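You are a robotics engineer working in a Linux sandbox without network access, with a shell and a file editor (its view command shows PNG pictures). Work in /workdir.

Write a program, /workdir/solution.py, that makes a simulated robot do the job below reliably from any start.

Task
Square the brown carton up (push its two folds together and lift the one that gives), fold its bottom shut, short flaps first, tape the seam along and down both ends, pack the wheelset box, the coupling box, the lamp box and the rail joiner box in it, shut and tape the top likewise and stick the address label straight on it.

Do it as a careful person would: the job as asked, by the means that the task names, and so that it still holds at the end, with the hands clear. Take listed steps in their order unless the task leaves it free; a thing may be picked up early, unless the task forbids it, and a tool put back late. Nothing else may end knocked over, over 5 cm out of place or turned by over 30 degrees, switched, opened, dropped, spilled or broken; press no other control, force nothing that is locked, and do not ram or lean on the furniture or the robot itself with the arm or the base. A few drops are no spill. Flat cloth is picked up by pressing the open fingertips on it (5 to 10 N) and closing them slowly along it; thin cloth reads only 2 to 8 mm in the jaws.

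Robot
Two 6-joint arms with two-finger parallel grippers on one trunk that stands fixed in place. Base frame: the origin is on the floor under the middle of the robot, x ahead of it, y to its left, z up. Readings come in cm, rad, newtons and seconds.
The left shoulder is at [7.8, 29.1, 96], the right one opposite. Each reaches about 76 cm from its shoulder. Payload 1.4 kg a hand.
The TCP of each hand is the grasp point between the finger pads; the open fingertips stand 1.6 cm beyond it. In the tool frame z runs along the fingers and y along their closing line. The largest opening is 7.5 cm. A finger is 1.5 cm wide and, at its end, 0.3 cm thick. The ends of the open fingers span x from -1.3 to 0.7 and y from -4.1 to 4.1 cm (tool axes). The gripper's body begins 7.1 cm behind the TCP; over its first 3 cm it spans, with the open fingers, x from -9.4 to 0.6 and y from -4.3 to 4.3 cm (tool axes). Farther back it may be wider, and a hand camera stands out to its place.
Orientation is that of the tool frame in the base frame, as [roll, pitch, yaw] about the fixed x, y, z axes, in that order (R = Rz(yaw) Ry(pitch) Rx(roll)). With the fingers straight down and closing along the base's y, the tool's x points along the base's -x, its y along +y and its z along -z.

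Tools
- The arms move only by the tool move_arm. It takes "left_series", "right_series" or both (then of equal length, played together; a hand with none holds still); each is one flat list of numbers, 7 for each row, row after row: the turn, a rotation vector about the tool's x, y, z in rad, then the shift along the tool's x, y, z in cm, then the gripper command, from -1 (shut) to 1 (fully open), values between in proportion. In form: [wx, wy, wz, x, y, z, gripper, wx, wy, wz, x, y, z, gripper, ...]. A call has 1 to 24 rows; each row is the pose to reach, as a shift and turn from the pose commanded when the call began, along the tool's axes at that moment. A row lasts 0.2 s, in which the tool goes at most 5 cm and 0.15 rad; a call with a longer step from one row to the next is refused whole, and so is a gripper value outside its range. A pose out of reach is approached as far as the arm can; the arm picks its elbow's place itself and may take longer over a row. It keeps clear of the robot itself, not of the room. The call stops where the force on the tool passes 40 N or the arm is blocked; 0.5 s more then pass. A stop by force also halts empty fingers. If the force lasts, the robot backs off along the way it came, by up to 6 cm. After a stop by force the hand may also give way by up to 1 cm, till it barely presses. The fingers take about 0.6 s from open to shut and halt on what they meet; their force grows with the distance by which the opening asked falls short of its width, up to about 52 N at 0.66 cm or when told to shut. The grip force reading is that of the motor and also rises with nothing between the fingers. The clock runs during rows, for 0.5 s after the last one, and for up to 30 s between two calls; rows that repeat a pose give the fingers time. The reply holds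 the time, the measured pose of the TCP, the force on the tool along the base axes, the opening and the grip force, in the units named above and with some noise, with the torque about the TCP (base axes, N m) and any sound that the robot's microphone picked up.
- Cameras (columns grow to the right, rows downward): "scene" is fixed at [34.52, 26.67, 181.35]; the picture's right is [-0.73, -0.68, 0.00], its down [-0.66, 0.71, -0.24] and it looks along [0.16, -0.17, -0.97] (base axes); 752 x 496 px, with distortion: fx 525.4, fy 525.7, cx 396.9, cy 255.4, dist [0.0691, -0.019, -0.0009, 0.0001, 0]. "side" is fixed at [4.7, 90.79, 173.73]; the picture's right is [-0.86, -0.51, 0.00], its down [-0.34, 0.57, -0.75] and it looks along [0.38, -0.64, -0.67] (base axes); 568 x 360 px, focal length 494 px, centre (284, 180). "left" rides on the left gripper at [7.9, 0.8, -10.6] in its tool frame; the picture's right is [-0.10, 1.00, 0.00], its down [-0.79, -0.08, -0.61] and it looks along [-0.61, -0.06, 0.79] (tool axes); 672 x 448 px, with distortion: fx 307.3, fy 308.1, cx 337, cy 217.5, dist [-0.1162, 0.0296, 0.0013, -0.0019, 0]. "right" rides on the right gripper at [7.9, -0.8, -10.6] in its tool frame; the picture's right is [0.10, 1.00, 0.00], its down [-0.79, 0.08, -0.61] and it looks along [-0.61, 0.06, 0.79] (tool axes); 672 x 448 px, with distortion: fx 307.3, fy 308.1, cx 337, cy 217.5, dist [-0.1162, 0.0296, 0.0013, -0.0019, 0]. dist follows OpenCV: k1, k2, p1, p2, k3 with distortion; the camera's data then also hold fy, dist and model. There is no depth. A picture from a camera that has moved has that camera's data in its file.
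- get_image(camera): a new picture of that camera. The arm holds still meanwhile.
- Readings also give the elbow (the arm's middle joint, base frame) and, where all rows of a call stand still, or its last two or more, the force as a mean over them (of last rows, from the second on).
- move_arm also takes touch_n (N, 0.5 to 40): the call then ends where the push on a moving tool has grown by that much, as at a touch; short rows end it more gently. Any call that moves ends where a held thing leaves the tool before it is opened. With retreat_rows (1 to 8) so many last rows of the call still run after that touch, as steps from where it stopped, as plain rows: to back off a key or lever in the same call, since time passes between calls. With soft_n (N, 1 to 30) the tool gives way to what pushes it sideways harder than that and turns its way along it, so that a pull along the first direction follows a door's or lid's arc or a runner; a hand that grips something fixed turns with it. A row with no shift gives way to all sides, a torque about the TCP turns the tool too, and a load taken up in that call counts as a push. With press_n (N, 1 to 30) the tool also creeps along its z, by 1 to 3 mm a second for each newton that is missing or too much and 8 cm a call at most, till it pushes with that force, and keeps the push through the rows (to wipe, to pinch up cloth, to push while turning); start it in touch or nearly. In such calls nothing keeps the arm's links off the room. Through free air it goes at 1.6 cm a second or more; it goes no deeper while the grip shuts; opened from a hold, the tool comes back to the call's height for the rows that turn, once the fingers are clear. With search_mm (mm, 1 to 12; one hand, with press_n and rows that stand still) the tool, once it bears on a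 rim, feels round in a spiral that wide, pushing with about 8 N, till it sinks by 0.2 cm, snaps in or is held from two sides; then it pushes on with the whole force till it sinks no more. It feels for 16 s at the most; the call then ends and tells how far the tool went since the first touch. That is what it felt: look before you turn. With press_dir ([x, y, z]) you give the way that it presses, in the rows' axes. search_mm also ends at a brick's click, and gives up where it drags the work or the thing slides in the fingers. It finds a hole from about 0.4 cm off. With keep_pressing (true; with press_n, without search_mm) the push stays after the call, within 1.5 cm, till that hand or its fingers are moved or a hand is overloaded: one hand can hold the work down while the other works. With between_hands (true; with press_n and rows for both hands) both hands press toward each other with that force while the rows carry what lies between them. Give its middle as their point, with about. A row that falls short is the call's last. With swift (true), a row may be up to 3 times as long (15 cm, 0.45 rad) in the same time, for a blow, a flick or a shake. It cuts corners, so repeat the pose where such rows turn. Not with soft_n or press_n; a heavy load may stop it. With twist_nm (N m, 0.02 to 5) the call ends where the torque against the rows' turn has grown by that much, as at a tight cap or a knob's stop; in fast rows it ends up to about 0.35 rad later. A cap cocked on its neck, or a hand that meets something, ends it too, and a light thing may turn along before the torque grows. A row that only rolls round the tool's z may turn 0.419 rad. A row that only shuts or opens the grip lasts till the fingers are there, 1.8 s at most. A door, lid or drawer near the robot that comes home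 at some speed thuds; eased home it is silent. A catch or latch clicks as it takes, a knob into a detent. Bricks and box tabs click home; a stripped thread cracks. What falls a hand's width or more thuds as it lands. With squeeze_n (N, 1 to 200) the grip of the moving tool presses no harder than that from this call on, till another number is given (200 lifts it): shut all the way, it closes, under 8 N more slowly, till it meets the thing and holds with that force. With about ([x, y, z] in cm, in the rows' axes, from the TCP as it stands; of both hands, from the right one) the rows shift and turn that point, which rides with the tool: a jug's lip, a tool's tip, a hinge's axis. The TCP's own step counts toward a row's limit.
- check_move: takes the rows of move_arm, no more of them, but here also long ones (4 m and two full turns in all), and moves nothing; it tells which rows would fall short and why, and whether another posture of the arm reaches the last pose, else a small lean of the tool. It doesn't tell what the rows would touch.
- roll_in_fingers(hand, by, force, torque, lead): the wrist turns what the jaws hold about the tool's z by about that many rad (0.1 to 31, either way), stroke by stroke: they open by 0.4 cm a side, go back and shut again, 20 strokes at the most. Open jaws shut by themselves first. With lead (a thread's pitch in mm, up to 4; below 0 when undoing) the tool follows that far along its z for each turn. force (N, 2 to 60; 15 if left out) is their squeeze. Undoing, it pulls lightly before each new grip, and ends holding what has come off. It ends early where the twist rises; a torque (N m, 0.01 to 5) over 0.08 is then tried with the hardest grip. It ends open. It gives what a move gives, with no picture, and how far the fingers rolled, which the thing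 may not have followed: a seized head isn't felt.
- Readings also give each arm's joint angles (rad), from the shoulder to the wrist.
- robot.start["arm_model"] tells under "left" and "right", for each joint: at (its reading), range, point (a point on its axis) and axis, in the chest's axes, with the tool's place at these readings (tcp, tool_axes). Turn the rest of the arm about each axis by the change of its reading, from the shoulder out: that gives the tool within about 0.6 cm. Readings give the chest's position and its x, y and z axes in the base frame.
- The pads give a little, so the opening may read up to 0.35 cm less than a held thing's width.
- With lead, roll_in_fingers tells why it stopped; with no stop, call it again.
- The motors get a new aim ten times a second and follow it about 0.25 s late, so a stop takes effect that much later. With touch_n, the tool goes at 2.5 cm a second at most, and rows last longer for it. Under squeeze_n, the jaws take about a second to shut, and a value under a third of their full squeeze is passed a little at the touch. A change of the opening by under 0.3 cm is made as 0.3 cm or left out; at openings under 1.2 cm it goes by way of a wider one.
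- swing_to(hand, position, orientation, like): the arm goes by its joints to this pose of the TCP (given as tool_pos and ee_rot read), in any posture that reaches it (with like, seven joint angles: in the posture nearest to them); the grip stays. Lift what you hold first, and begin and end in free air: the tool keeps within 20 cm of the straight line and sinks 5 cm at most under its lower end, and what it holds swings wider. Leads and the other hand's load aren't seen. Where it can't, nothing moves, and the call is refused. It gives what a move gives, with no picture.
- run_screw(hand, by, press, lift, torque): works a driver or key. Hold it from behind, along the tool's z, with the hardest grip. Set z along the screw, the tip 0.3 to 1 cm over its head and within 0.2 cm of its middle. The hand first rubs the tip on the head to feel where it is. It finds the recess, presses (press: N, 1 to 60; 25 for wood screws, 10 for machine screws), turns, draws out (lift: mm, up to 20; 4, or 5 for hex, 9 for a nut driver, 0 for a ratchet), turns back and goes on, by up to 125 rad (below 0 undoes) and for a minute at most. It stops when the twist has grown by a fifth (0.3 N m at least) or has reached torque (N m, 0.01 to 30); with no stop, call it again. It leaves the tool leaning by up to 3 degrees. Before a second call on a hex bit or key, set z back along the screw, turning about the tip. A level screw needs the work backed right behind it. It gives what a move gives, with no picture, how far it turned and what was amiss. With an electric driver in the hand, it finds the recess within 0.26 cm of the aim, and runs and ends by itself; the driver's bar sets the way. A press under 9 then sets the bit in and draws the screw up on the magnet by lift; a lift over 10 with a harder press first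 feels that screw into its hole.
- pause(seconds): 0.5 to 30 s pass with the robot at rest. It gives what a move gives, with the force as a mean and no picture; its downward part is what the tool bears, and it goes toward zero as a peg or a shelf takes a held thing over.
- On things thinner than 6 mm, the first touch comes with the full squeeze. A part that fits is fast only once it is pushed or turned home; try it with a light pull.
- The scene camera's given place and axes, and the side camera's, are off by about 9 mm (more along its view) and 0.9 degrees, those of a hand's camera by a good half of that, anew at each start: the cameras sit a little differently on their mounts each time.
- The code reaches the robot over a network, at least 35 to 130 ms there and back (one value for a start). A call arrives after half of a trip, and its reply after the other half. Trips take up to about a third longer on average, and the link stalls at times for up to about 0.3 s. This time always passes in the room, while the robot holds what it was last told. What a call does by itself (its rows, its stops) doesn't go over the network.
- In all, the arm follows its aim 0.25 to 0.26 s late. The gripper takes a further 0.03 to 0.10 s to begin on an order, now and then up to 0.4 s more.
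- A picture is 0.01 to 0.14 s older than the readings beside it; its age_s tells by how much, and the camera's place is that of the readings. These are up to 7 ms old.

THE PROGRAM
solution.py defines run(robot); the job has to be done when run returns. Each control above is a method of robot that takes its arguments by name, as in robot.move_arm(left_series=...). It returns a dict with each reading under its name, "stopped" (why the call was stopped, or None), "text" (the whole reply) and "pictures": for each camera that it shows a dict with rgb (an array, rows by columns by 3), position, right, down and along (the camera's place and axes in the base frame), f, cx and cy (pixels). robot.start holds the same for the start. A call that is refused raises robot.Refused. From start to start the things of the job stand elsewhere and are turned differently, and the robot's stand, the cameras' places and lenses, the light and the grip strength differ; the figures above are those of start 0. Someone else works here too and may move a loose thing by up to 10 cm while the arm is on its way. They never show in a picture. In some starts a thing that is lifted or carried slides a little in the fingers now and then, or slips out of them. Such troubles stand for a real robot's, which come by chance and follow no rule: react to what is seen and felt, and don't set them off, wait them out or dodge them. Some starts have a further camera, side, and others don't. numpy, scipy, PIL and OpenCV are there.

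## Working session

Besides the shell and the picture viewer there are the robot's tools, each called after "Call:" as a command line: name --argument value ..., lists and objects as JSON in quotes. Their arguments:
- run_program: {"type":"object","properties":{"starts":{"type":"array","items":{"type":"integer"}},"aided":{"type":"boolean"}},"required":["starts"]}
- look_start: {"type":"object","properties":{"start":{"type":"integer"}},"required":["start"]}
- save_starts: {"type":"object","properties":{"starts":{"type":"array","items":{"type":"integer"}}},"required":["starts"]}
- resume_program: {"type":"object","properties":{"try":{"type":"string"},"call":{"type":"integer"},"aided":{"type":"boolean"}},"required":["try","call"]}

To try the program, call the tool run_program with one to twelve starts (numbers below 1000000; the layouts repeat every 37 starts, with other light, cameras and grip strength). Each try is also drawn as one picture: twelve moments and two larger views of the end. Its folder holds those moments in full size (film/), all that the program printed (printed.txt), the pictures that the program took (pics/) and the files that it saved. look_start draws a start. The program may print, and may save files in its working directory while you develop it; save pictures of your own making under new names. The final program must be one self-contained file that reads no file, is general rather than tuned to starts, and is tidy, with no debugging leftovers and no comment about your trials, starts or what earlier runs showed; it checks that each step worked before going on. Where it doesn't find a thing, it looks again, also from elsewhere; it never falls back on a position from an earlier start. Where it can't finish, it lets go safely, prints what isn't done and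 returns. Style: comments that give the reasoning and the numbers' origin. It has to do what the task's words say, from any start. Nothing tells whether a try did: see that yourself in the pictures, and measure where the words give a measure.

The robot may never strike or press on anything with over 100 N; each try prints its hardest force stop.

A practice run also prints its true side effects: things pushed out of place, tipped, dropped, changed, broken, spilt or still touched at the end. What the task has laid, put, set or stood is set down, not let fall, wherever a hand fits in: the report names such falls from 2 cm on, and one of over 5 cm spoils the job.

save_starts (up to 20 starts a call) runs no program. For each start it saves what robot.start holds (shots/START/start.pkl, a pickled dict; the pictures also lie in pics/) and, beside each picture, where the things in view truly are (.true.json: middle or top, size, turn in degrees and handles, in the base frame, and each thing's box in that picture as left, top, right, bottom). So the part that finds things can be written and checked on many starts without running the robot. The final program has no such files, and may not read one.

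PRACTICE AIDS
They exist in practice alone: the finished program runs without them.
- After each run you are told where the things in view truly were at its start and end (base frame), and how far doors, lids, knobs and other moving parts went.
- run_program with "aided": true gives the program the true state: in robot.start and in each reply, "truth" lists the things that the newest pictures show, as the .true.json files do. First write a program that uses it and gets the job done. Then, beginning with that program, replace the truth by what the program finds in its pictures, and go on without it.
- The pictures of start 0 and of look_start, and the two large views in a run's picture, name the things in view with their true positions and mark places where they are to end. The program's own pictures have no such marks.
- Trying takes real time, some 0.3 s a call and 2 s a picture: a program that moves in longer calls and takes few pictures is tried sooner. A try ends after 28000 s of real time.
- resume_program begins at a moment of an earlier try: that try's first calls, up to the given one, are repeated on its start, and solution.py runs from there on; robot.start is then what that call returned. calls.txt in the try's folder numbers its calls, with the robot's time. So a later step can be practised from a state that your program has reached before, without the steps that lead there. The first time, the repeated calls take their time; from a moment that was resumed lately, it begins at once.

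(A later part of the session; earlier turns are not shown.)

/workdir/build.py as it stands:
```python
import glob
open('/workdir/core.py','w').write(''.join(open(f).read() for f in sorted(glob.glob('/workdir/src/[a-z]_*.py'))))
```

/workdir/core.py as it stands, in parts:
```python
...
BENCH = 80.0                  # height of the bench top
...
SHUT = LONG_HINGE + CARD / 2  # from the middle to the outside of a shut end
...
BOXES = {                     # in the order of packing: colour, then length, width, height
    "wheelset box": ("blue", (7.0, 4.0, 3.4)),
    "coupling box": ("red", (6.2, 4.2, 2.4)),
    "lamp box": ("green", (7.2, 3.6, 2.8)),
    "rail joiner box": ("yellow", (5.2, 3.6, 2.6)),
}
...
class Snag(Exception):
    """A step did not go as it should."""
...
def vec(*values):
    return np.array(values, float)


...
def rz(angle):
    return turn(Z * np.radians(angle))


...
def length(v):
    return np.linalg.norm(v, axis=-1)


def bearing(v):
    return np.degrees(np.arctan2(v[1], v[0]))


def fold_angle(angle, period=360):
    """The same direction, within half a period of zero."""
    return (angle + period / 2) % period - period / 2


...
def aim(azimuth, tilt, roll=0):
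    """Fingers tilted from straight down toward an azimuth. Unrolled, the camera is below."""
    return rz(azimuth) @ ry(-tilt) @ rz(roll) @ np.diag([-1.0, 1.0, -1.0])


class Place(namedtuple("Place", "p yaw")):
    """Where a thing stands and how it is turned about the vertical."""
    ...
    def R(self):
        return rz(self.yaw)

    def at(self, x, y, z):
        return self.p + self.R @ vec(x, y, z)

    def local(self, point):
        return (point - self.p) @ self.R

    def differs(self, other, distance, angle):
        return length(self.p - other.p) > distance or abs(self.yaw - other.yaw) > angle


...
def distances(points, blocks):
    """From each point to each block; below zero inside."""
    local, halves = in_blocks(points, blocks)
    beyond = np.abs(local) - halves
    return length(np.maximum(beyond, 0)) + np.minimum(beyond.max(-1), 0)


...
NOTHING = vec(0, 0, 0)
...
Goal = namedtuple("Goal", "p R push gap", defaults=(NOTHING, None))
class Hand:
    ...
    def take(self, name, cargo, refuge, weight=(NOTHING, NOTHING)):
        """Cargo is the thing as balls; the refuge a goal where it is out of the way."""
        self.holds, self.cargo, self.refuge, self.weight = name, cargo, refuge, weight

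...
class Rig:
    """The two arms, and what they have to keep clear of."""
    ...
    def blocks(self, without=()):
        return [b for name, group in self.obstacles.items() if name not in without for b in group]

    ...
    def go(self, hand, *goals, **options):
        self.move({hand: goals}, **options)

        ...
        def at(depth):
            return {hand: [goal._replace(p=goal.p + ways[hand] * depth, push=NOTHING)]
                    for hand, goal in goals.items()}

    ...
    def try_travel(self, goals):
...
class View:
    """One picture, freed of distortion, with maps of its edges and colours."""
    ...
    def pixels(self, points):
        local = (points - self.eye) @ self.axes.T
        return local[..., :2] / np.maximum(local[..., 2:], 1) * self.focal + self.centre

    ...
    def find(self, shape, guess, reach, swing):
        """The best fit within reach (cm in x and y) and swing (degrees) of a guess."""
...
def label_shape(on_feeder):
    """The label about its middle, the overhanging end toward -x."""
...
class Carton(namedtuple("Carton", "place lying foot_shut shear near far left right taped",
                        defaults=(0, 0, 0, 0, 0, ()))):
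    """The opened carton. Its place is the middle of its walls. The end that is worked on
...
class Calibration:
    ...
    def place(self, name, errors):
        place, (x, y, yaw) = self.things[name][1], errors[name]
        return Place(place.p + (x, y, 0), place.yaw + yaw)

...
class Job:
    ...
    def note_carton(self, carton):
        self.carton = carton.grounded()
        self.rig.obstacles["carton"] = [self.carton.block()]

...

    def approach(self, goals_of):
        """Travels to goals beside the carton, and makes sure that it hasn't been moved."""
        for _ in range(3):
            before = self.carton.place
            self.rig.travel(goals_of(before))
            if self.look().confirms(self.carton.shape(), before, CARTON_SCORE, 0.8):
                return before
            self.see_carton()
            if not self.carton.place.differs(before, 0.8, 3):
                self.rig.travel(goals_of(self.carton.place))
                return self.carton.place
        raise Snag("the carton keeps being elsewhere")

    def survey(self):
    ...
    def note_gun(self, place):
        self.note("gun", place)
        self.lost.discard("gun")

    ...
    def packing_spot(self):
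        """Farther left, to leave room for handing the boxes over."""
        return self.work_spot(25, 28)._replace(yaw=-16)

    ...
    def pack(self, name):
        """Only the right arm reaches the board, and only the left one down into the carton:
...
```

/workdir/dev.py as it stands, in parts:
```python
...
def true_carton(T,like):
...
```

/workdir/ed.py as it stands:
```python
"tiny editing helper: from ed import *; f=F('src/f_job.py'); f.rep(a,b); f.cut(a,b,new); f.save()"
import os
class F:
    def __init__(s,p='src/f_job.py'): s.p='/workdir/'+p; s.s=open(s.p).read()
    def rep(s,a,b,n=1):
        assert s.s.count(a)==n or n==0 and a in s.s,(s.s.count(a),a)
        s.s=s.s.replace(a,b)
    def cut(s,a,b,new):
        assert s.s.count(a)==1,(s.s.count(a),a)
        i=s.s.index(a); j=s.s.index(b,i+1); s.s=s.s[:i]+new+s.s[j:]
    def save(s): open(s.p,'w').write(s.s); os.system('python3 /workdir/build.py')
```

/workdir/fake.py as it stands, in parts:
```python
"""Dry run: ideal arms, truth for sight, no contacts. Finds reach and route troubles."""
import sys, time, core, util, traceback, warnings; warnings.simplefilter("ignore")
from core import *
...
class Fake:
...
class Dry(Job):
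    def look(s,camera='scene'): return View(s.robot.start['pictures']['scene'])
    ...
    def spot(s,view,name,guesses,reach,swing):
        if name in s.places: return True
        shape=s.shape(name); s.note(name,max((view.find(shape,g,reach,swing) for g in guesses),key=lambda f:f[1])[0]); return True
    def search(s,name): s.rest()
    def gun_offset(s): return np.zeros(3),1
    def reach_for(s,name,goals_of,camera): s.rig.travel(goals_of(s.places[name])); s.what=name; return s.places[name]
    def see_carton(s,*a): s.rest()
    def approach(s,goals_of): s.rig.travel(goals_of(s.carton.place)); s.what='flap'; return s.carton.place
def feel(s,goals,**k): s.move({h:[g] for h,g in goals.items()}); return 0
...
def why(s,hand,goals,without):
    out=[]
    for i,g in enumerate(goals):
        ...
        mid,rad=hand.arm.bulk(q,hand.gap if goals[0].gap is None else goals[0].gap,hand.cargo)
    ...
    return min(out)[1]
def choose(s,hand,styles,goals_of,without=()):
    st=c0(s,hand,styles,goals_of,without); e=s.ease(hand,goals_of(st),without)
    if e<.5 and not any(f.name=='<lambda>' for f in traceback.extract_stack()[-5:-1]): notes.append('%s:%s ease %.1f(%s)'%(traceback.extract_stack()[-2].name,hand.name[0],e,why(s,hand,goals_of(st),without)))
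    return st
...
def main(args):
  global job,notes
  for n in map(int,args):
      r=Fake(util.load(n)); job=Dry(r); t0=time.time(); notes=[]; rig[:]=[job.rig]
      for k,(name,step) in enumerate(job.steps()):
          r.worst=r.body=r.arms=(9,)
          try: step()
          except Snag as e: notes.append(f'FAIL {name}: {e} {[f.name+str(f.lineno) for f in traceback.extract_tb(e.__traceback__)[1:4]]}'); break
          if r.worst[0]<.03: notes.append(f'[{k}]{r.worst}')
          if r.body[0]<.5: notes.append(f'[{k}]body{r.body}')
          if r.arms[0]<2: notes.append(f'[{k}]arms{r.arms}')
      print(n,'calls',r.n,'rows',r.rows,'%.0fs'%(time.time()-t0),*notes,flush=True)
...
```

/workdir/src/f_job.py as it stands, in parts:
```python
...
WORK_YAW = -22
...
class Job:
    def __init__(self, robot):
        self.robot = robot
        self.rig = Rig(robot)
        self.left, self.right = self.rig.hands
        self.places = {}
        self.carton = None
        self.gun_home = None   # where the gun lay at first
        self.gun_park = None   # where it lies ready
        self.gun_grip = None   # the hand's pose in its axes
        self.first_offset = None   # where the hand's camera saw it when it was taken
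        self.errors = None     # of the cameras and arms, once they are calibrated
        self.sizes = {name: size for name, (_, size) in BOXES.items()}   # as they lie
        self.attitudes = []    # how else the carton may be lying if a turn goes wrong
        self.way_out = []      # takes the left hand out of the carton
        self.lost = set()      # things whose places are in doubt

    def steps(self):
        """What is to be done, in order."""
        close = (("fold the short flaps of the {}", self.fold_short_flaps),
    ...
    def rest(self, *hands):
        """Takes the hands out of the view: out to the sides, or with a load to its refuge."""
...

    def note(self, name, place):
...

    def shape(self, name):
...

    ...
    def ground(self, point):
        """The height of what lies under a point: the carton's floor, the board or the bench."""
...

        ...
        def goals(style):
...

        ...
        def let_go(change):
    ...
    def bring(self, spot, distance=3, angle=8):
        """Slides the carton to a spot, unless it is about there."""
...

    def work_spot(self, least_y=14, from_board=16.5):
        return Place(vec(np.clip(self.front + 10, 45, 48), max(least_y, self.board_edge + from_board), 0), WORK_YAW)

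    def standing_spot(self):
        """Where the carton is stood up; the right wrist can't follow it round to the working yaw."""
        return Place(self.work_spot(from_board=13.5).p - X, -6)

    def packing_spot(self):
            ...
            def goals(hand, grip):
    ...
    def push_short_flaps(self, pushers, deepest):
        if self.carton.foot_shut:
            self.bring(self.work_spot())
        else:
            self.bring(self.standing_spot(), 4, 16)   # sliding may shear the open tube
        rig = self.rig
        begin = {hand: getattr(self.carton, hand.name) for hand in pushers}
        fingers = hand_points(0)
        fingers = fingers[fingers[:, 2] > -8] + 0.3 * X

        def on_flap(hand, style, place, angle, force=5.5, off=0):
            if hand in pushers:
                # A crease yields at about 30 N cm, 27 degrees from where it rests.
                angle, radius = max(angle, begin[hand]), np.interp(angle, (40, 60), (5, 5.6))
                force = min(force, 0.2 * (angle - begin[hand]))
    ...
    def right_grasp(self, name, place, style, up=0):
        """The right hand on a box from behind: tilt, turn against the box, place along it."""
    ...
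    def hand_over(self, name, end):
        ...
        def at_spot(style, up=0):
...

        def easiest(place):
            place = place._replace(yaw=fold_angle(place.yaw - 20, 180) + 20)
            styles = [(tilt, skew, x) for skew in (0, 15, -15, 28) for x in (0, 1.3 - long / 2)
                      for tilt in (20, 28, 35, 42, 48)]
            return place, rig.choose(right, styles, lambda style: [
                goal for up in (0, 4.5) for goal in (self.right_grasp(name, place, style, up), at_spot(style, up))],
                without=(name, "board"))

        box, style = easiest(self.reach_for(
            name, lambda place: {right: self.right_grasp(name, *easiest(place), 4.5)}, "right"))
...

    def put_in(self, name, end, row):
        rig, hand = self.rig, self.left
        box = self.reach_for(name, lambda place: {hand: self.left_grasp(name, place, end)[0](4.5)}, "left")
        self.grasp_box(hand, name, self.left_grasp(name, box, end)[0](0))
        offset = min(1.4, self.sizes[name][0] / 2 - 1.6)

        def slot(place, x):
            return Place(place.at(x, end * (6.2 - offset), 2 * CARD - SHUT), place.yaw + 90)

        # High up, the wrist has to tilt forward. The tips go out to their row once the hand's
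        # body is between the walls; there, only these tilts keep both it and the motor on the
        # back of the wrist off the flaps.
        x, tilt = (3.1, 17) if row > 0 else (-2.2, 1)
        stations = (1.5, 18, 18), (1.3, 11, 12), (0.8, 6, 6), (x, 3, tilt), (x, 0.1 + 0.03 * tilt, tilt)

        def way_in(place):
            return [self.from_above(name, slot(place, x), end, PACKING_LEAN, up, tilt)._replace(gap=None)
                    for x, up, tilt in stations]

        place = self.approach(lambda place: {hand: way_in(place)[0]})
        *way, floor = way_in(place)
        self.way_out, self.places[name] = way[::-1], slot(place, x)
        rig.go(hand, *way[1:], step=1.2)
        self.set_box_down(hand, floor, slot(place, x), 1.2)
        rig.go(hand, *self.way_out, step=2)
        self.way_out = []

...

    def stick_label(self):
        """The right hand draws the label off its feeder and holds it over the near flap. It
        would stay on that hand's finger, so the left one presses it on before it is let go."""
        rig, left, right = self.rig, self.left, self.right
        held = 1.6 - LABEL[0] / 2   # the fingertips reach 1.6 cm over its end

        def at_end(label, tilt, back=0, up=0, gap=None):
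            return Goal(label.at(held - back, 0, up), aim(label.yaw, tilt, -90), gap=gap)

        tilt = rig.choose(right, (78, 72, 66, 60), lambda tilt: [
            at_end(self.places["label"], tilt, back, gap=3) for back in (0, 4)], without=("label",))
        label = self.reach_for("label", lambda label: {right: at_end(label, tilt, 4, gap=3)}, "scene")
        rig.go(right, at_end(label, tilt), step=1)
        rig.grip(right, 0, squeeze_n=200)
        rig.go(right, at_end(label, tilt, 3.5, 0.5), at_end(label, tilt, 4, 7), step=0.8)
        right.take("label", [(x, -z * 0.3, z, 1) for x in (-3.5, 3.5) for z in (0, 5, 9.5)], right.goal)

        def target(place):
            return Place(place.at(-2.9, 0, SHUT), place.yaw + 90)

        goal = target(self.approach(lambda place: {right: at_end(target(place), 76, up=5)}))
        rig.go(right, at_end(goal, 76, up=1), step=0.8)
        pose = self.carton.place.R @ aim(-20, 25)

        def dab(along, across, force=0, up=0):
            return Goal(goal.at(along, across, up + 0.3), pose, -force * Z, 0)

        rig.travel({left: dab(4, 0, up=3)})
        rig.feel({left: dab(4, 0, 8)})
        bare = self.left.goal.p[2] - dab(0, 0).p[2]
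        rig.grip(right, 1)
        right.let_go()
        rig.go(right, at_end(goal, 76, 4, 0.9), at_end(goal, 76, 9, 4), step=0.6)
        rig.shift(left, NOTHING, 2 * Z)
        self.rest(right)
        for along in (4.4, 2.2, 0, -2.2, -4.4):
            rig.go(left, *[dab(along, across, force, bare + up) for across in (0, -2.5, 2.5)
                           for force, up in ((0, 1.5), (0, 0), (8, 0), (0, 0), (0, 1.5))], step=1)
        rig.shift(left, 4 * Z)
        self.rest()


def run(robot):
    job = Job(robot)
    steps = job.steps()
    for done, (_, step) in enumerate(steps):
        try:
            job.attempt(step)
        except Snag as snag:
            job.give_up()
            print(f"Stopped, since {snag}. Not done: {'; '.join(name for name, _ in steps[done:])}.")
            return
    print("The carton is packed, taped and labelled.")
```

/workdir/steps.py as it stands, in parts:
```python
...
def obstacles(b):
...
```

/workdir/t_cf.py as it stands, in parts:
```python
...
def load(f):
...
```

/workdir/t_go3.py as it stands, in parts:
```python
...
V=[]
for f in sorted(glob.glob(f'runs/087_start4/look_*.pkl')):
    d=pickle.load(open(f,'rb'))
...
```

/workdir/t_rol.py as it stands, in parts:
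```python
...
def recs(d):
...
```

```bash
cd /workdir && cat > t_lab.py <<'E'
import pickle,glob,sys,numpy as np
from t_rol import recs
import core; from core import *
from dev import true_carton
for d in sorted(sum([glob.glob('runs/%s_*'%a) for a in sys.argv[1:]],[])):
    try: R=list(recs(d))
    except Exception as e: continue
    T={}
    for r in R: T.update(r['T'])
    l=T.get('address label'); c=R[-1]['carton']
    if l and c and 'stick' in ' '.join(r['by'] for r in R[-5:]):
        t=true_carton(T,c); c=t[0] if t else c
        print(d,np.round(c.place.local(np.array(l['centre'])),1),'yaw',round((l['yaw']-c.place.yaw+45)%90-45,1),'tilt',l['tilt'],'t',R[-1]['t'])
E
python3 t_lab.py 076 079 081 082 083; ls runs/093_start38/pics | tail -5; sed -n 315,425p src/d_vision.py
```

```text
runs/076_start31 [-2.6 -0.5  4.8] yaw -0.6 tilt 0 t 1226.5
runs/081_start12 [-2.5 -0.   4.8] yaw -0.3 tilt 0 t 1246.2
runs/081_start20 [-2.7  0.4  4.8] yaw 0.4 tilt 0 t 1273.8
runs/081_start34 [-2.4 -0.4  4.8] yaw -1.3 tilt 0 t 1358.7
runs/082_start1 [-2.7  0.3  4.8] yaw -0.8 tilt 0 t 1295.3
runs/082_start22 [-2.5 -0.4  4.8] yaw -1.4 tilt 0 t 1297.3
runs/082_start28 [-2.4 -0.1  4.8] yaw -0.8 tilt 0 t 1545.5
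runs/082_start7 [-2.4 -0.1  4.8] yaw -0.3 tilt 0 t 1359.6
runs/083_start10 [-2.8  0.   4.8] yaw -0.3 tilt 0 t 1342.9
runs/083_start16 [-2.4  0.1  4.8] yaw -0.8 tilt 0 t 1445.5
runs/083_start19 [-2.3  0.2  4.8] yaw -0.2 tilt 0 t 1364.9
runs/083_start21 [-2.4 -0.1  4.8] yaw -0.5 tilt 0 t 1353.1
runs/083_start24 [-3.1 -0.3  4.8] yaw -0.2 tilt 0 t 1804.3
runs/083_start25 [-2.6 -0.1  4.8] yaw 0.2 tilt 0 t 1336.2
runs/083_start30 [-2.7 -0.2  4.8] yaw -0.9 tilt 0 t 1358.4
651_left.png
658_scene.json
658_scene.png
663_scene.json
663_scene.png
def fingertip_shape(hand, view):
    """The outline of the last 3 cm of the shut fingers, drawn at the height of their tips."""
    points = np.array([(x, y * thick, -back) for y in (-1, 1) for x, thick, back in (
        (0.4, 0.3, 0.3), (-1.1, 0.2, 0.3), (0.4, 0.7, 3.3), (-4.1, 0.3, 3.3))])
    rays = hand.tip + points @ hand.R.T - view.eye
    level = view.eye - hand.tip + rays * (hand.tip - view.eye)[2] / rays[:, 2:]
    hull = cv2.convexHull(level[:, :2].astype(np.float32), returnPoints=False)[:, 0]
    shape = Shape()
    for a, b in zip(hull, np.roll(hull, 1)):
        if max(points[a, 2], points[b, 2]) > -3:
            shape.edge(level[a], level[b], spacing=0.2)
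    # The finger has a recess of the same shape; only its outline has no finger beside it.
    rim = np.vstack(shape.points)
    outward = np.cross(np.vstack(shape.tangents), Z)
    outward *= np.sign((outward * (rim - level.mean(0))).sum(1))[:, None]
    shape.spots = {"finger": rim - 0.4 * outward, "beside": rim + 0.5 * outward}
    return shape


class Carton(namedtuple("Carton", "place lying foot_shut shear near far left right taped",
                        defaults=(0, 0, 0, 0, 0, ()))):
    """The opened carton. Its place is the middle of its walls. The end that is worked on
    next is up, or faces the robot while it lies; the other end is its foot. Shear is how
    many degrees its corners are out of square, the far (or upper) wall to the left.
    The next four are how far the flaps of the working end are folded, and taped names
    the stretches of its seam that are."""

    def grounded(self):
        """The same, with its middle at the height that the bench gives it."""
        height = MID_X * cos(self.shear) + CARD / 2 if self.lying else SHUT if self.foot_shut else OPEN
        return self._replace(place=self.place._replace(p=vec(*self.place.p[:2], BENCH + height)))

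    def shape(self):
        shape = Shape()
        across, along, up = (ry(-90) if self.lying else LEVEL).T
        slant = across * cos(self.shear) + along * sin(self.shear)
        walls = ((-slant * MID_X, along * MID_Y, LONG_HINGE, self.near),
                 (slant * MID_X, along * MID_Y, LONG_HINGE, self.far),
                 (along * MID_Y, slant * MID_X, SHORT_HINGE, self.left),
                 (-along * MID_Y, slant * MID_X, SHORT_HINGE, self.right))
        rims = []
        for middle, half, hinge, fold in walls:
            inward = np.cross(up, half) / length(half)
            inward *= -np.sign(inward @ middle)
            foot = hinge if self.foot_shut else hinge + FLAP
            shape.sheet(middle - half - up * foot, 2 * half, up * (foot + hinge), open_end=abs(fold) < 25)
            flap = FLAP * (up * cos(fold) + inward * sin(fold))
            shape.sheet(middle - half * 0.97 + up * hinge, 1.94 * half, flap, open_start=True, open_end="seam" in self.taped)
            if flap[2] > 2:
                rims.append(middle + up * hinge + flap + half * np.linspace(-0.9, 0.9, 15)[:, None])
        if rims:
            shape.spots["flutes"] = np.vstack(rims)
        for x in (-TAPE / 2, TAPE / 2) if "seam" in self.taped else ():
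            shape.edge(vec(x, -END, SHUT), vec(x, END, SHUT))
        return shape

    def block(self):
        flaps = min(self.near, self.far, self.left, self.right)
        top, foot = SHUT + FLAP * max(cos(flaps), 0), SHUT if self.foot_shut else OPEN
        long = 2 * (END + MID_X * abs(sin(self.shear)))
        if self.lying:
            return block(self.place, ((foot - top) / 2, 0, 0), (top + foot, long, 2 * MID_X + CARD))
        return block(self.place, (0, 0, (top - foot) / 2), (2 * MID_X + CARD, long, top + foot))

    def mended(self, view):
        """The same, moved by the little that makes it fit the view."""
        place = view.polish(self.shape(), self.place)[0]
        return self if place.differs(self.place, 2.5, 5) else self._replace(place=place)

    def limits(self, name):
        """Left alone, a flap springs back but doesn't fold any further. A short flap stays
        down under a long one."""
        if name == "shear":
            return -75, 45
        if self.lying:
            return 0, 0
        held = name in ("left", "right") and max(self.near, self.far) > 25
        return 70 if held else -15, min(getattr(self, name) + 20, 93)

    def bent(self, name, angle):
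        """The same with one angle changed. The upper wall, which shows best, stays put."""
        shift = MID_X * (sin(self.shear) - sin(angle)) if self.lying and name == "shear" else 0
        return self._replace(place=Place(self.place.at(0, shift, 0), self.place.yaw), **{name: angle}).grounded()

    def with_angles(self, view, unknown):
        """Tries the unknown angles in turn, and mends the place after each round."""
        carton = self
        for steps in both_ways(100, 5), both_ways(6, 2):
            for name in unknown:
                low, high = self.limits(name)
                angles = [a for a in getattr(carton, name) + steps if low <= a <= high]
                carton = max([carton] + [carton.bent(name, a) for a in angles],
                             key=lambda c: view.evidence(c.shape(), c.place))
            carton = carton._replace(place=view.polish(carton.shape(), carton.place)[0])
        return carton

    def fit(self, view, unknown):
        """The carton as the view shows it, and the score."""
        fits = [view.polish(self.shape(), self.place), view.find(self.shape(), self.place, 12, 35)]
        place = fits[int(fits[1][1] > 1.05 * fits[0][1])][0]
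        carton = self._replace(place=place)
        if unknown and not self.taped:
            # From above, a flap's lean can pass for a shift of the whole, so both are tried.
            shifts = ([(0, 0)] + [(1.2, 0), (-1.2, 0)] * ("far" in unknown)
                      + [(0, 1.2), (0, -1.2)] * ("left" in unknown))
            carton = max((self._replace(place=Place(place.at(x, y, 0), place.yaw)).with_angles(view, unknown)
                          for x, y in shifts), key=lambda c: view.evidence(c.shape(), c.place))
        return carton, view.polish(carton.shape(), carton.place)[1]
```

```bash
cd /workdir && cat t_cf.py | head -40; cat > t_lab2.py <<'E'
import pickle,glob,sys,numpy as np,cv2
import core; from core import *
from PIL import Image
tiles=[]
for d in sorted(sum([glob.glob('runs/%s_*'%a) for a in sys.argv[1:]],[])):
    f=sorted(glob.glob(d+'/look_*.pkl'))[-1]; L=pickle.load(open(f,'rb'))
    if 'label' not in L['stage'] or L['by']!='approach': continue
    v=View(L['picture'],L['covers']); v.eye,v.axes=L['eye'],L['axes']; c=L['carton'].place
    t=L['truth'].get('address label'); g=Place(c.at(-2.9,0,SHUT+3.5),c.yaw+90)
    p,s=v.find(label_shape(False),g,3,15); p0,s0=v.find(label_shape(False),L['places']['label'],3,15)
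    print(d,'score %.2f'%s,g.local(p.p).round(1),round(p.yaw-g.yaw,1),'true',t and (g.local(vec(*t['centre'])).round(1),round(fold_angle(t['yaw']-g.yaw,90),1),t['tilt']),'feeder %.2f'%s0, '%.2f'%v.find(label_shape(True),L['places']['label'],3,15)[1])
    u=v.pixels(g.p).astype(int); tiles.append(cv2.resize(v.rgb[max(u[1]-90,0):u[1]+90,u[0]-90:u[0]+90],(360,360)))
Image.fromarray(np.vstack([np.hstack(tiles[i:i+4]) for i in (0,4)])).save('v/m.png')
E
python3 t_lab2.py 082 083
```

```text
"carton fits on saved looks: t_cf.py glob..."
import sys,glob,pickle; from dev import *
from PIL import Image,ImageDraw
def load(f):
    d=pickle.load(open(f,'rb')); v=View(d['picture'],d['covers'],1 if d['camera']=='scene' else 2)
    if 'eye' in d: v.eye,v.axes=d['eye'],d['axes']
    elif d['camera']=='scene': v.eye,v.axes=v.eye+d['err'][0],v.axes@d['err'][1].T
    return d,v
def draw(v,cs,out='v/m.png',k=3,crop=None):
    im=Image.fromarray(v.rgb).resize((v.rgb.shape[1]*k,v.rgb.shape[0]*k),Image.LANCZOS); D=ImageDraw.Draw(im); U=[]
    for (sh,pl),col in zip(cs,('red','lime','cyan')):
        p=np.vstack(sh.points); p=p[~hidden(p,pl.local(v.eye),sh.blocks)]
        for u in (v.pixels(p@pl.R.T+pl.p)+.5)*k: D.ellipse([*(u-1),*(u+1)],fill=col); U.append(u)
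    U=np.array(U); im=im.crop([*(U.min(0)-60),*(U.max(0)+60)])
    if out: im.save(out)
    return im
if __name__=='__main__':
  d,v=load('runs/073_start31/look_215.pkl'); c=d['carton']; t=true_carton(d['truth'],c)[0]
  for taped in (False,True):
    c=c._replace(taped=taped); f,s=c.fit(v,(),3,10); print(taped,brief(f),s,v.polish(c.shape(),t.place))
  draw(v,[(c.shape(),f.place),(c.shape(),t.place)])
runs/082_start1 score 0.87 [-0.8 -0.2  0. ] 6.1 true (array([-0.4, -0.3, -0.8]), np.float64(-0.8), 30) feeder 0.39 0.54
runs/082_start22 score 0.86 [-1.8 -0.2  0. ] -9.9 true (array([-0.7, -0.2, -0.2]), np.float64(-0.5), 30) feeder 0.34 0.57
runs/082_start28 score 0.81 [-2.5 -0.4  0. ] -1.2 true (array([-0.7, -0.2, -0.3]), np.float64(-0.1), 29) feeder 0.34 0.54
runs/082_start7 score 0.87 [-2.2 -0.1  0. ] -2.3 true (array([-0.6, -0.3, -0.9]), np.float64(-0.0), 30) feeder 0.39 0.55
runs/083_start10 score 0.94 [-0.5 -0.1  0. ] 4.5 true (array([-0.7, -0.1, -0.6]), np.float64(0.1), 28) feeder 0.38 0.60
runs/083_start16 score 0.82 [-2.1 -0.8  0. ] 4.4 true (array([-0.9, -0.4, -0.5]), np.float64(-0.5), 31) feeder 0.40 0.59
runs/083_start19 score 0.82 [-1.7 -0.7  0. ] -1.2 true (array([-0.6, -0.4, -0.3]), np.float64(-0.1), 31) feeder 0.35 0.56
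runs/083_start21 score 0.89 [-2.4 -0.4  0. ] -2.3 true (array([-0.6, -0.3, -0.8]), np.float64(-0.6), 29) feeder 0.38 0.58
runs/083_start24 score 0.78 [-2.7  0.5  0. ] 1.1 true (array([-0.4,  0.5, -1. ]), np.float64(-0.0), 30) feeder 0.35 0.54
runs/083_start25 score 0.84 [-2.1 -0.3  0. ] 0.6 true (array([-0.8, -0.3, -0.9]), np.float64(-0.6), 29) feeder 0.36 0.51
runs/083_start30 score 0.87 [-2.2 -0.   0. ] -5.9 true (array([-0.4, -0.1, -0.8]), np.float64(-0.9), 29) feeder 0.42 0.59
```

View /workdir/v/m.png

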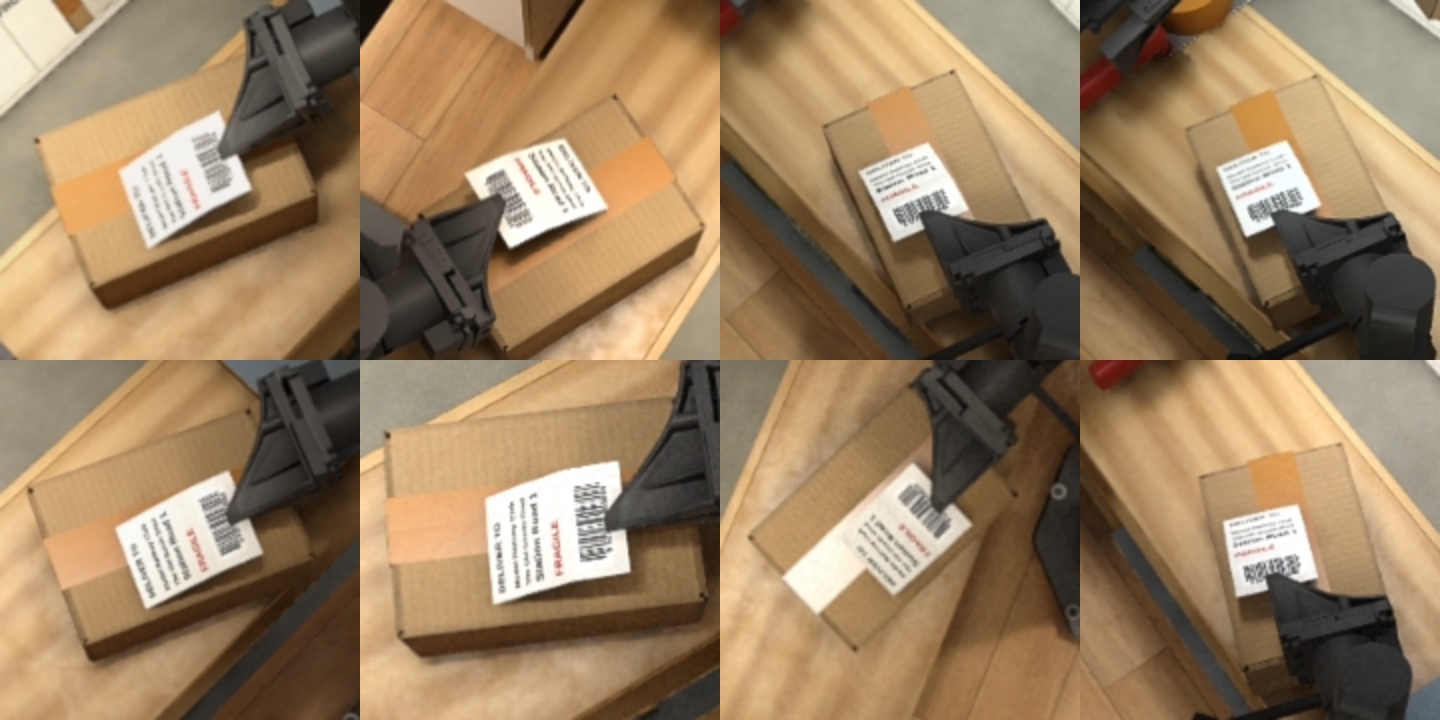

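```bash
cd /workdir && python3 - <<'E'
from ed import *
f=F('src/f_job.py')
# ---- spots
f.rep('''    def work_spot(self, least_y=14, from_board=16.5):
        return Place(vec(np.clip(self.front + 10, 45, 48), max(least_y, self.board_edge + from_board), 0), WORK_YAW)

    def standing_spot(self):
        """Where the carton is stood up; the right wrist can't follow it round to the working yaw."""
        return Place(self.work_spot(from_board=13.5).p - X, -6)
''','''    def work_spot(self, least_y=14, from_board=16.5, from_feeder=35):
        """The right hand passes over the boxes, but not over a feeder at the board's near end."""
        label = self.places["label"].p
        if label[0] < self.places["board"].p[0]:
            least_y = max(least_y, label[1] + from_feeder)
        return Place(vec(np.clip(self.front + 10, 45, 48), max(least_y, self.board_edge + from_board), 0), WORK_YAW)

    def standing_spot(self):
        """Where the carton is stood up; the right wrist can't follow it round to the working yaw."""
        return Place(self.work_spot(from_board=13.5, from_feeder=29).p - X, -6)
''')
f.rep('''        if self.carton.foot_shut:
            self.bring(self.work_spot())
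        else:
''','''        if self.carton.foot_shut:
            # Far to the left, the left wrist can't follow a carton that is turned so much.
            spot = self.work_spot()
            self.bring(spot._replace(yaw=np.interp(spot.p[1], (17, 24), (WORK_YAW, -9))))
        else:
''')
# ---- boxes
f.rep('''        def easiest(place):
            place = place._replace(yaw=fold_angle(place.yaw - 20, 180) + 20)
            styles = [(tilt, skew, x) for skew in (0, 15, -15, 28) for x in (0, 1.3 - long / 2)
                      for tilt in (20, 28, 35, 42, 48)]
            return place, rig.choose(right, styles, lambda style: [
                goal for up in (0, 4.5) for goal in (self.right_grasp(name, place, style, up), at_spot(style, up))],
                without=(name, "board"))

        box, style''','''        def goals(place, style):
            return [goal for up in (0, 4.5) for goal in (self.right_grasp(name, place, style, up), at_spot(style, up))]

        def easiest(place):
            place = place._replace(yaw=fold_angle(place.yaw - 20, 180) + 20)
            styles = [(tilt, skew, x) for skew in (0, 15, -15, 28) for x in (0, 1.3 - long / 2)
                      for tilt in (20, 28, 35, 42, 48)]
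            return place, rig.choose(right, styles, partial(goals, place), without=(name, "board"))

        def ease(place):
            return rig.ease(right, goals(*easiest(place)), without=(name, "board"))

        for _ in range(3):
            if ease(self.places[name]) < 0.2:
                self.draw_box(name, ease)
        box, style''')
f.rep('''    def put_in(self, name, end, row):
''','''    def draw_box(self, name, ease):
        """Slides a box to where it is easier to grasp, with the fingertips bearing on its top.
        With its camera to the side, the hand can lie flatter and reach farther than to grasp."""
        rig, hand, box = self.rig, self.right, self.places[name]
        long, wide, high = self.sizes[name]
        rim = np.array([box.at(x * long / 2, y * wide / 2, 1) for x in (-1, 0, 1) for y in (-1, 0, 1)])
        others = rig.blocks(("bench", "board", name))

        def is_free(shift):
            return (distances(np.linspace(rim, rim + shift, 9)[1:], others).min() > 0.6
                    and all(self.ground(box.p + shift * 1.2 * share) == self.ground(box.p) for share in (0.5, 1)))

        shifts = filter(is_free, [rz(azimuth) @ X * way for way in (3, 6, 9, 12) for azimuth in range(90, 290, 20)])
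        shift = max([NOTHING, *shifts], key=lambda shift: min(ease(box._replace(p=box.p + shift)), 0.6) - length(shift) / 100)
        if shift is NOTHING:
            return

        def on_top(place, style, up=0, force=0):
            R = aim(bearing(place.p - hand.arm.turret) + style[0], *style[1:])
            return Goal(place.at(0, 0, high + 0.3 + up) + 0.3 * R[:, 0], R, -force * Z, 0)

        end = box._replace(p=box.p + shift)
        style = rig.choose(hand, [(skew, tilt, roll) for tilt in (35, 45, 52, 58, 64) for skew in (0, 12, -12)
                                  for roll in (90, -90)],
                           lambda style: [on_top(place, style, up) for place in (box, end) for up in (0, 3)],
                           without=(name, "board"))
        box = self.reach_for(name, lambda place: {hand: on_top(place, style, 3)}, "scene")
        lower = rig.feel({hand: on_top(box, style, force=4)})
        rig.go(hand, *[on_top(end, style, up - lower, force) for up, force in ((0, 4), (0, 0), (4, 0))], step=0.7)
        self.note(name, end)
        self.search(name)

    def put_in(self, name, end, row):
''')
# ---- label
a=f.s.index('    def stick_label(self):'); b=f.s.index('def run(robot):')
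f.s=f.s[:a]+'''    def stick_label(self):
        if self.label_laid is None:
            if self.right.holds != "label":
                self.draw_label()
            self.lay_label()
        self.press_label()

    @staticmethod
    def label_seat(carton):
        """On the near flap and the tape, along the seam, as the instruction card shows it."""
        return Place(carton.at(-2.9, 0, SHUT), carton.yaw + 90)

    @staticmethod
    def on_label(label, grip, back=0, up=0, gap=None):
        """The right hand on the label's free end, or that much beyond it."""
        x, y, skew, tilt = grip
        return Goal(label.at(x - back, y, up), aim(label.yaw + skew, tilt, -90), gap=gap)

    def draw_label(self):
        """The fingertips reach 1.6 cm over the label's end. If that points away, they come
        from the side, with their straight edges along the feeder's lip; the carton is then
        turned first, till the wrist can bring the label over it in that grip."""
        rig, right = self.rig, self.right
        grips = [(-4.1, 0, 0, tilt) for tilt in (78, 72, 66, 60)] + [(-4.7, 0.5, -92, 84), (-5.2, 0.5, -100, 84)]
        grip = rig.choose(right, grips, lambda grip: [
            self.on_label(self.places["label"], grip, back, gap=3) for back in (0, 4)], without=("label",))
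        self.label_grip = (*grip[:3], 76)   # so tilted, the lower finger's back is level

        def over(carton):
            return [self.on_label(self.label_seat(carton), self.label_grip, back, up) for back, up in ((0, 1), (0, 5), (9, 4))]

        if rig.ease(right, over(self.carton.place), without=("carton",)) < 0.2:
            spots = [self.carton.place._replace(p=vec(*self.work_spot().p[:2], BENCH + SHUT), yaw=yaw)
                     for yaw in range(WORK_YAW, 20, 8)]
            self.bring(rig.choose(right, spots, over, without=("carton",)), 2, 3)
        label = self.reach_for("label", lambda label: {right: self.on_label(label, grip, 4, gap=3)}, "scene")
        rig.go(right, self.on_label(label, grip), step=1)
        rig.grip(right, 0, squeeze_n=200)
        rig.go(right, self.on_label(label, grip, 3.5, 0.5), self.on_label(label, grip, 4, 7), step=0.8)
        # It droops by 30 degrees.
        p, R = self.on_label(Place(NOTHING, 0), grip)[:2]
        right.take("label", [(*(vec(x - 4, y, -0.4 * x) - p) @ R, 1) for x in (0, 4.5, 9) for y in (-3.5, 3.5)], right.goal)

    def see_label(self, seat, up=0):
        """The label's place near its seat, or None."""
        label, score = self.look().find(label_shape(False), seat._replace(p=seat.p + up * Z), 4, 20)
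        return label._replace(p=label.p - up * Z) if score > 0.6 else None

    def dab(self, label, azimuth, along, across, force=0, up=0):
        return Goal(label.at(along, across, up + 0.3), label.R @ aim(azimuth, 25), -force * Z, 0)

    def lay_label(self):
        """The label would stay on the right hand's finger, so the left one presses it on before
        it is let go. Till then it doesn't stick, and can be set straight."""
        rig, left, right, grip = self.rig, self.left, self.right, self.label_grip
        held = seat = self.label_seat(self.approach(lambda place: {right: self.on_label(self.label_seat(place), grip, up=5)}))
        for _ in range(3):
            rig.go(right, self.on_label(held, grip, up=1), step=0.8)
            label = self.see_label(seat, 0.5)
            if label is None:
                right.let_go()
                raise Snag("the label hasn't come along")
            if not label.differs(seat, 1.5, 4):
                break
            rig.shift(right, 2 * Z)
            held = Place(seat.at(*label.local(held.p)), held.yaw + seat.yaw - label.yaw)
        azimuths = (-110,) if grip[2] == 0 else (-150, -165, -135)   # clear of the right hand's camera
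        azimuth = next((azimuth for azimuth in azimuths if rig.try_travel({left: self.dab(seat, azimuth, 4, 0, up=3)})), None)
        if azimuth is None:
            raise Snag("there is no way for the left hand to the label")
        lower = rig.feel({left: self.dab(seat, azimuth, 4, 0, 8)})
        rig.grip(right, 1)
        right.let_go()
        self.label_laid = lower
        rig.go(right, self.on_label(held, grip, 4, 0.9), self.on_label(held, grip, 9, 4), step=0.6)
        rig.shift(left, NOTHING, 2 * Z)

    def press_label(self):
        rig, left = self.rig, self.left
        self.rest(self.right)
        seat = self.label_seat(self.approach(lambda place: {left: self.dab(self.label_seat(place), -110, 4.4, 0, up=3)}))
        lower = rig.feel({left: self.dab(seat, -110, 4.4, 0, 8)})
        for along in (4.4, 2.2, 0, -2.2, -4.4):
            rig.go(left, *[self.dab(seat, -110, along, across, force, up - lower) for across in (0, -2.5, 2.5)
                           for force, up in ((0, 1.5), (0, 0), (8, 0), (0, 0), (0, 1.5))], step=1)
        rig.shift(left, 4 * Z)
        self.see_carton()
        seat = self.label_seat(self.carton.place)
        label = self.see_label(seat)
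        if label is None or label.differs(seat, 3, 6):
            raise Snag("the label doesn't sit straight on its place")


'''+f.s[b:]
f.rep('''        if self.label_laid is None:''','''        if not self.label_laid:''')
f.rep('''        lower = rig.feel({left: self.dab(seat, azimuth, 4, 0, 8)})
        rig.grip(right, 1)
        right.let_go()
        self.label_laid = lower
''','''        rig.feel({left: self.dab(seat, azimuth, 4, 0, 8)})
        rig.grip(right, 1)
        right.let_go()
        self.label_laid = True
''')
f.rep('''        self.lost = set()      # things whose places are in doubt
''','''        self.lost = set()      # things whose places are in doubt
        self.label_grip = None
        self.label_laid = False
''')
f.save()
g=F('fake.py')
g.rep("    def gun_offset(s)","    def see_label(s,seat,up=0): return seat\n    def gun_offset(s)")
g.rep("""        shape=s.shape(name); s.note(name,max((view.find(shape,g,reach,swing) for g in guesses),key=lambda f:f[1])[0]); return True""",
"""        shape=s.shape(name); p=max((view.find(shape,g,reach,swing) for g in guesses),key=lambda f:f[1])[0]
        T={t['name']:t for f in glob.glob(f'shots/{s.robot.no}/pics/*.true.json') for d in [json.load(open(f))] for t in (d['things'] if isinstance(d,dict) else d)}
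        if not hasattr(s,'off'):
            q=view.find(s.shape('wheelset box'),p,(20,10),30)[0]; s.off=np.r_[(vec(*T['wheelset box']['centre'])-q.p)[:2],0]
        s.note(name,p._replace(p=p.p+s.off)); return True""")
g.rep("import sys, time,","import glob, json, sys, time,")
g.rep("r=Fake(util.load(n)); job","r=Fake(util.load(n)); r.no=n; job")
g.rep("if e<.5 and not any(f.name=='<lambda>' for f in traceback.extract_stack()[-5:-1])","if e<.5 and not any(f.name in('<lambda>','ease') for f in traceback.extract_stack()[-5:-1])")
g.save()
E
python3 build.py && (python3 fake.py 3 & python3 fake.py 9; wait) 2>&1 | tail
```

```text
9 calls 393 rows 4398 69s draw_box:r ease -0.1(2:label#-71) carry:l ease 0.4(1:gun#-44) carry:r ease 0.3(3:label#-42) roll_flap:r ease -0.2(1:label#-30) carry:l ease 0.4(1:gun#-38) carry:r ease 0.2(1:label#-41)
3 calls 415 rows 4682 109s [3](-0.01, 'r', 'D', 'try_travel') [3]body(0.4, 'r', 'try_travel') carry:l ease 0.4(1:gun#-44) draw_box:r ease 0.0(0:label#-54) carry:l ease 0.4(3:gun#-44) carry:r ease -0.2(3:label#-41) carry:l ease 0.4(1:gun#-44) carry:r ease -0.3(3:label#-41) carry:l ease 0.4(1:gun#-44)
```

```bash
cd /workdir && cat > t_rev.py <<'E'
import sys; a=sys.argv[1:]
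import fake; from fake import *
import core
for n in map(int,a):
    r=Fake(util.load(n)); r.no=n; job=Dry(r); fake.job=job; fake.notes=[]; rig[:]=[job.rig]
    job.survey(); job.note_gun(Place(vec(43,56,80),100)); del job.rig.obstacles['flat carton']
    job.note_carton(Carton(job.packing_spot(),False,True)); print('front',job.front,job.board_edge,job.carton.place)
    def choose(s,hand,styles,goals_of,without=()):
        st=c0(s,hand,styles,goals_of,without); who=[f.name for f in traceback.extract_stack()[-6:-1]]
        if 'ease' not in who: print('   ',who[-1],hand.name,st,'%.2f'%s.ease(hand,goals_of(st),without),why(s,hand,goals_of(st),without))
        return st
    Rig.choose=choose; d0=Job.draw_box
    def draw(s,name,ease):
        p=s.places[name]; e=ease(p); t=time.time(); d0(s,name,ease); print('  draw',name,p.p,'%.2f'%e,'->',s.places[name].p,'%.2f'%ease(s.places[name]),'%.0fs'%(time.time()-t))
    Dry.draw_box=draw
    for b in BOXES: print(b); job.pack(b)
    job.note_carton(Carton(job.work_spot(),False,True,0,90,90,90,90)); print(job.carton.place); job.stick_label(); print(job.carton.place,job.label_grip)
E
(python3 t_rev.py 3 > d0.txt 2>&1 & python3 t_rev.py 9 > d1.txt 2>&1; wait); cat d0.txt d1.txt | sed 's/np.float64//g'
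```

```text
front 35.78076012728269 1.6617011843452527 Place(p=array([45.8, 29.7, 84.8]), yaw=-16)
wheelset box
    hand_over left Place(p=array([40.8,  7.2, 80. ]), yaw=40) 1.00 0:board#-80
    easiest right (48, 28, 0) 1.00 2:D
    easiest right (48, 28, 0) 1.00 2:D
coupling box
    hand_over left Place(p=array([38.8,  7.2, 80. ]), yaw=25) 1.00 1:J4
    draw_box right (0, 52, -90) 1.00 2:label#-32
  draw coupling box [ 72.7 -11.4  81.4] -1.07 -> [ 69.6 -19.9  81.4] 1.00 1s
    easiest right (48, 28, 0) 1.00 0:lamp b#-72
    easiest right (48, 28, 0) 1.00 0:lamp b#-72
lamp box
    hand_over left Place(p=array([40.8,  7.2, 80. ]), yaw=40) 1.00 0:board#-80
    draw_box right (12, 35, -90) 1.00 0:label#-65
  draw lamp box [ 60.3 -17.9  81.4] 0.18 -> [ 58.4 -20.2  81.4] 0.68 0s
    easiest right (20, -15, -2.3) 0.68 0:label#-32
    easiest right (20, -15, -2.3) 0.68 0:label#-32
rail joiner box
    hand_over left Place(p=array([38.8,  7.2, 80. ]), yaw=25) 1.00 1:carton#-37
    draw_box right (0, 35, -90) 0.04 0:label#-54
  draw rail joiner box [62.9 -8.9 81.4] -0.64 -> [ 62.9 -17.9  81.4] 0.72 1s
    easiest right (35, 28, 0) 0.72 0:label#-60
    easiest right (35, 28, 0) 0.72 0:label#-60
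Place(p=array([45.8, 24.6, 84.8]), yaw=-22)
    draw_label right (-4.7, 0.5, -92, 84) 1.00 1:J5
    draw_label right Place(p=array([45.8, 24.6, 84.8]), yaw=18) 1.00 0:J6
    carry left (57, 54) 0.41 3:gun#-38
    carry right (56, 54) 0.99 3:label#-41
Place(p=array([45.8, 24.6, 84.8]), yaw=18) (-4.7, 0.5, -92, 76)
front 34.92848603105426 -4.199964529965502 Place(p=array([45. , 25. , 84.8]), yaw=-16)
wheelset box
    hand_over left Place(p=array([39.9,  3. , 80. ]), yaw=40) 1.00 0:board#-74
    easiest right (48, 28, 0) 1.00 0:lamp b#-72
    easiest right (48, 28, 0) 1.00 0:lamp b#-72
coupling box
    hand_over left Place(p=array([37.9,  3. , 80. ]), yaw=25) 1.00 0:carton#-37
    draw_box right (0, 45, 90) 1.00 2:label#-37
  draw coupling box [ 70.4 -15.7  81.4] -0.56 -> [ 68.3 -21.3  81.4] 0.80 1s
    easiest right (42, 28, 0) 0.80 0:label#-30
    easiest right (42, 28, 0) 0.80 0:label#-30
lamp box
    hand_over left Place(p=array([39.9,  3. , 80. ]), yaw=40) 1.00 0:board#-74
    easiest right (20, 0, -2.3) 0.68 0:label#-30
    easiest right (20, 0, -2.3) 0.68 0:label#-30
rail joiner box
    hand_over left Place(p=array([37.9,  3. , 80. ]), yaw=25) 1.00 0:carton#-37
    draw_box right (12, 35, -90) -0.12 2:label#-71
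  draw rail joiner box [ 60.6 -13.6  81.4] 0.12 -> [ 57.6 -14.1  81.4] 0.55 1s
    easiest right (20, 28, -1.3) 0.55 0:label#-32
    easiest right (20, 28, -1.3) 0.55 0:label#-32
Place(p=array([45. , 19.4, 84.8]), yaw=-22)
    draw_label right (-5.2, 0.5, -100, 84) 1.00 1:J5
    draw_label right Place(p=array([45. , 19.4, 84.8]), yaw=18) 1.00 0:J6
    carry left (65, 54) 1.00 1:D
    carry right (56, 54) 0.60 1:label#-42
Place(p=array([45. , 19.4, 84.8]), yaw=18) (-5.2, 0.5, -100, 76)
```

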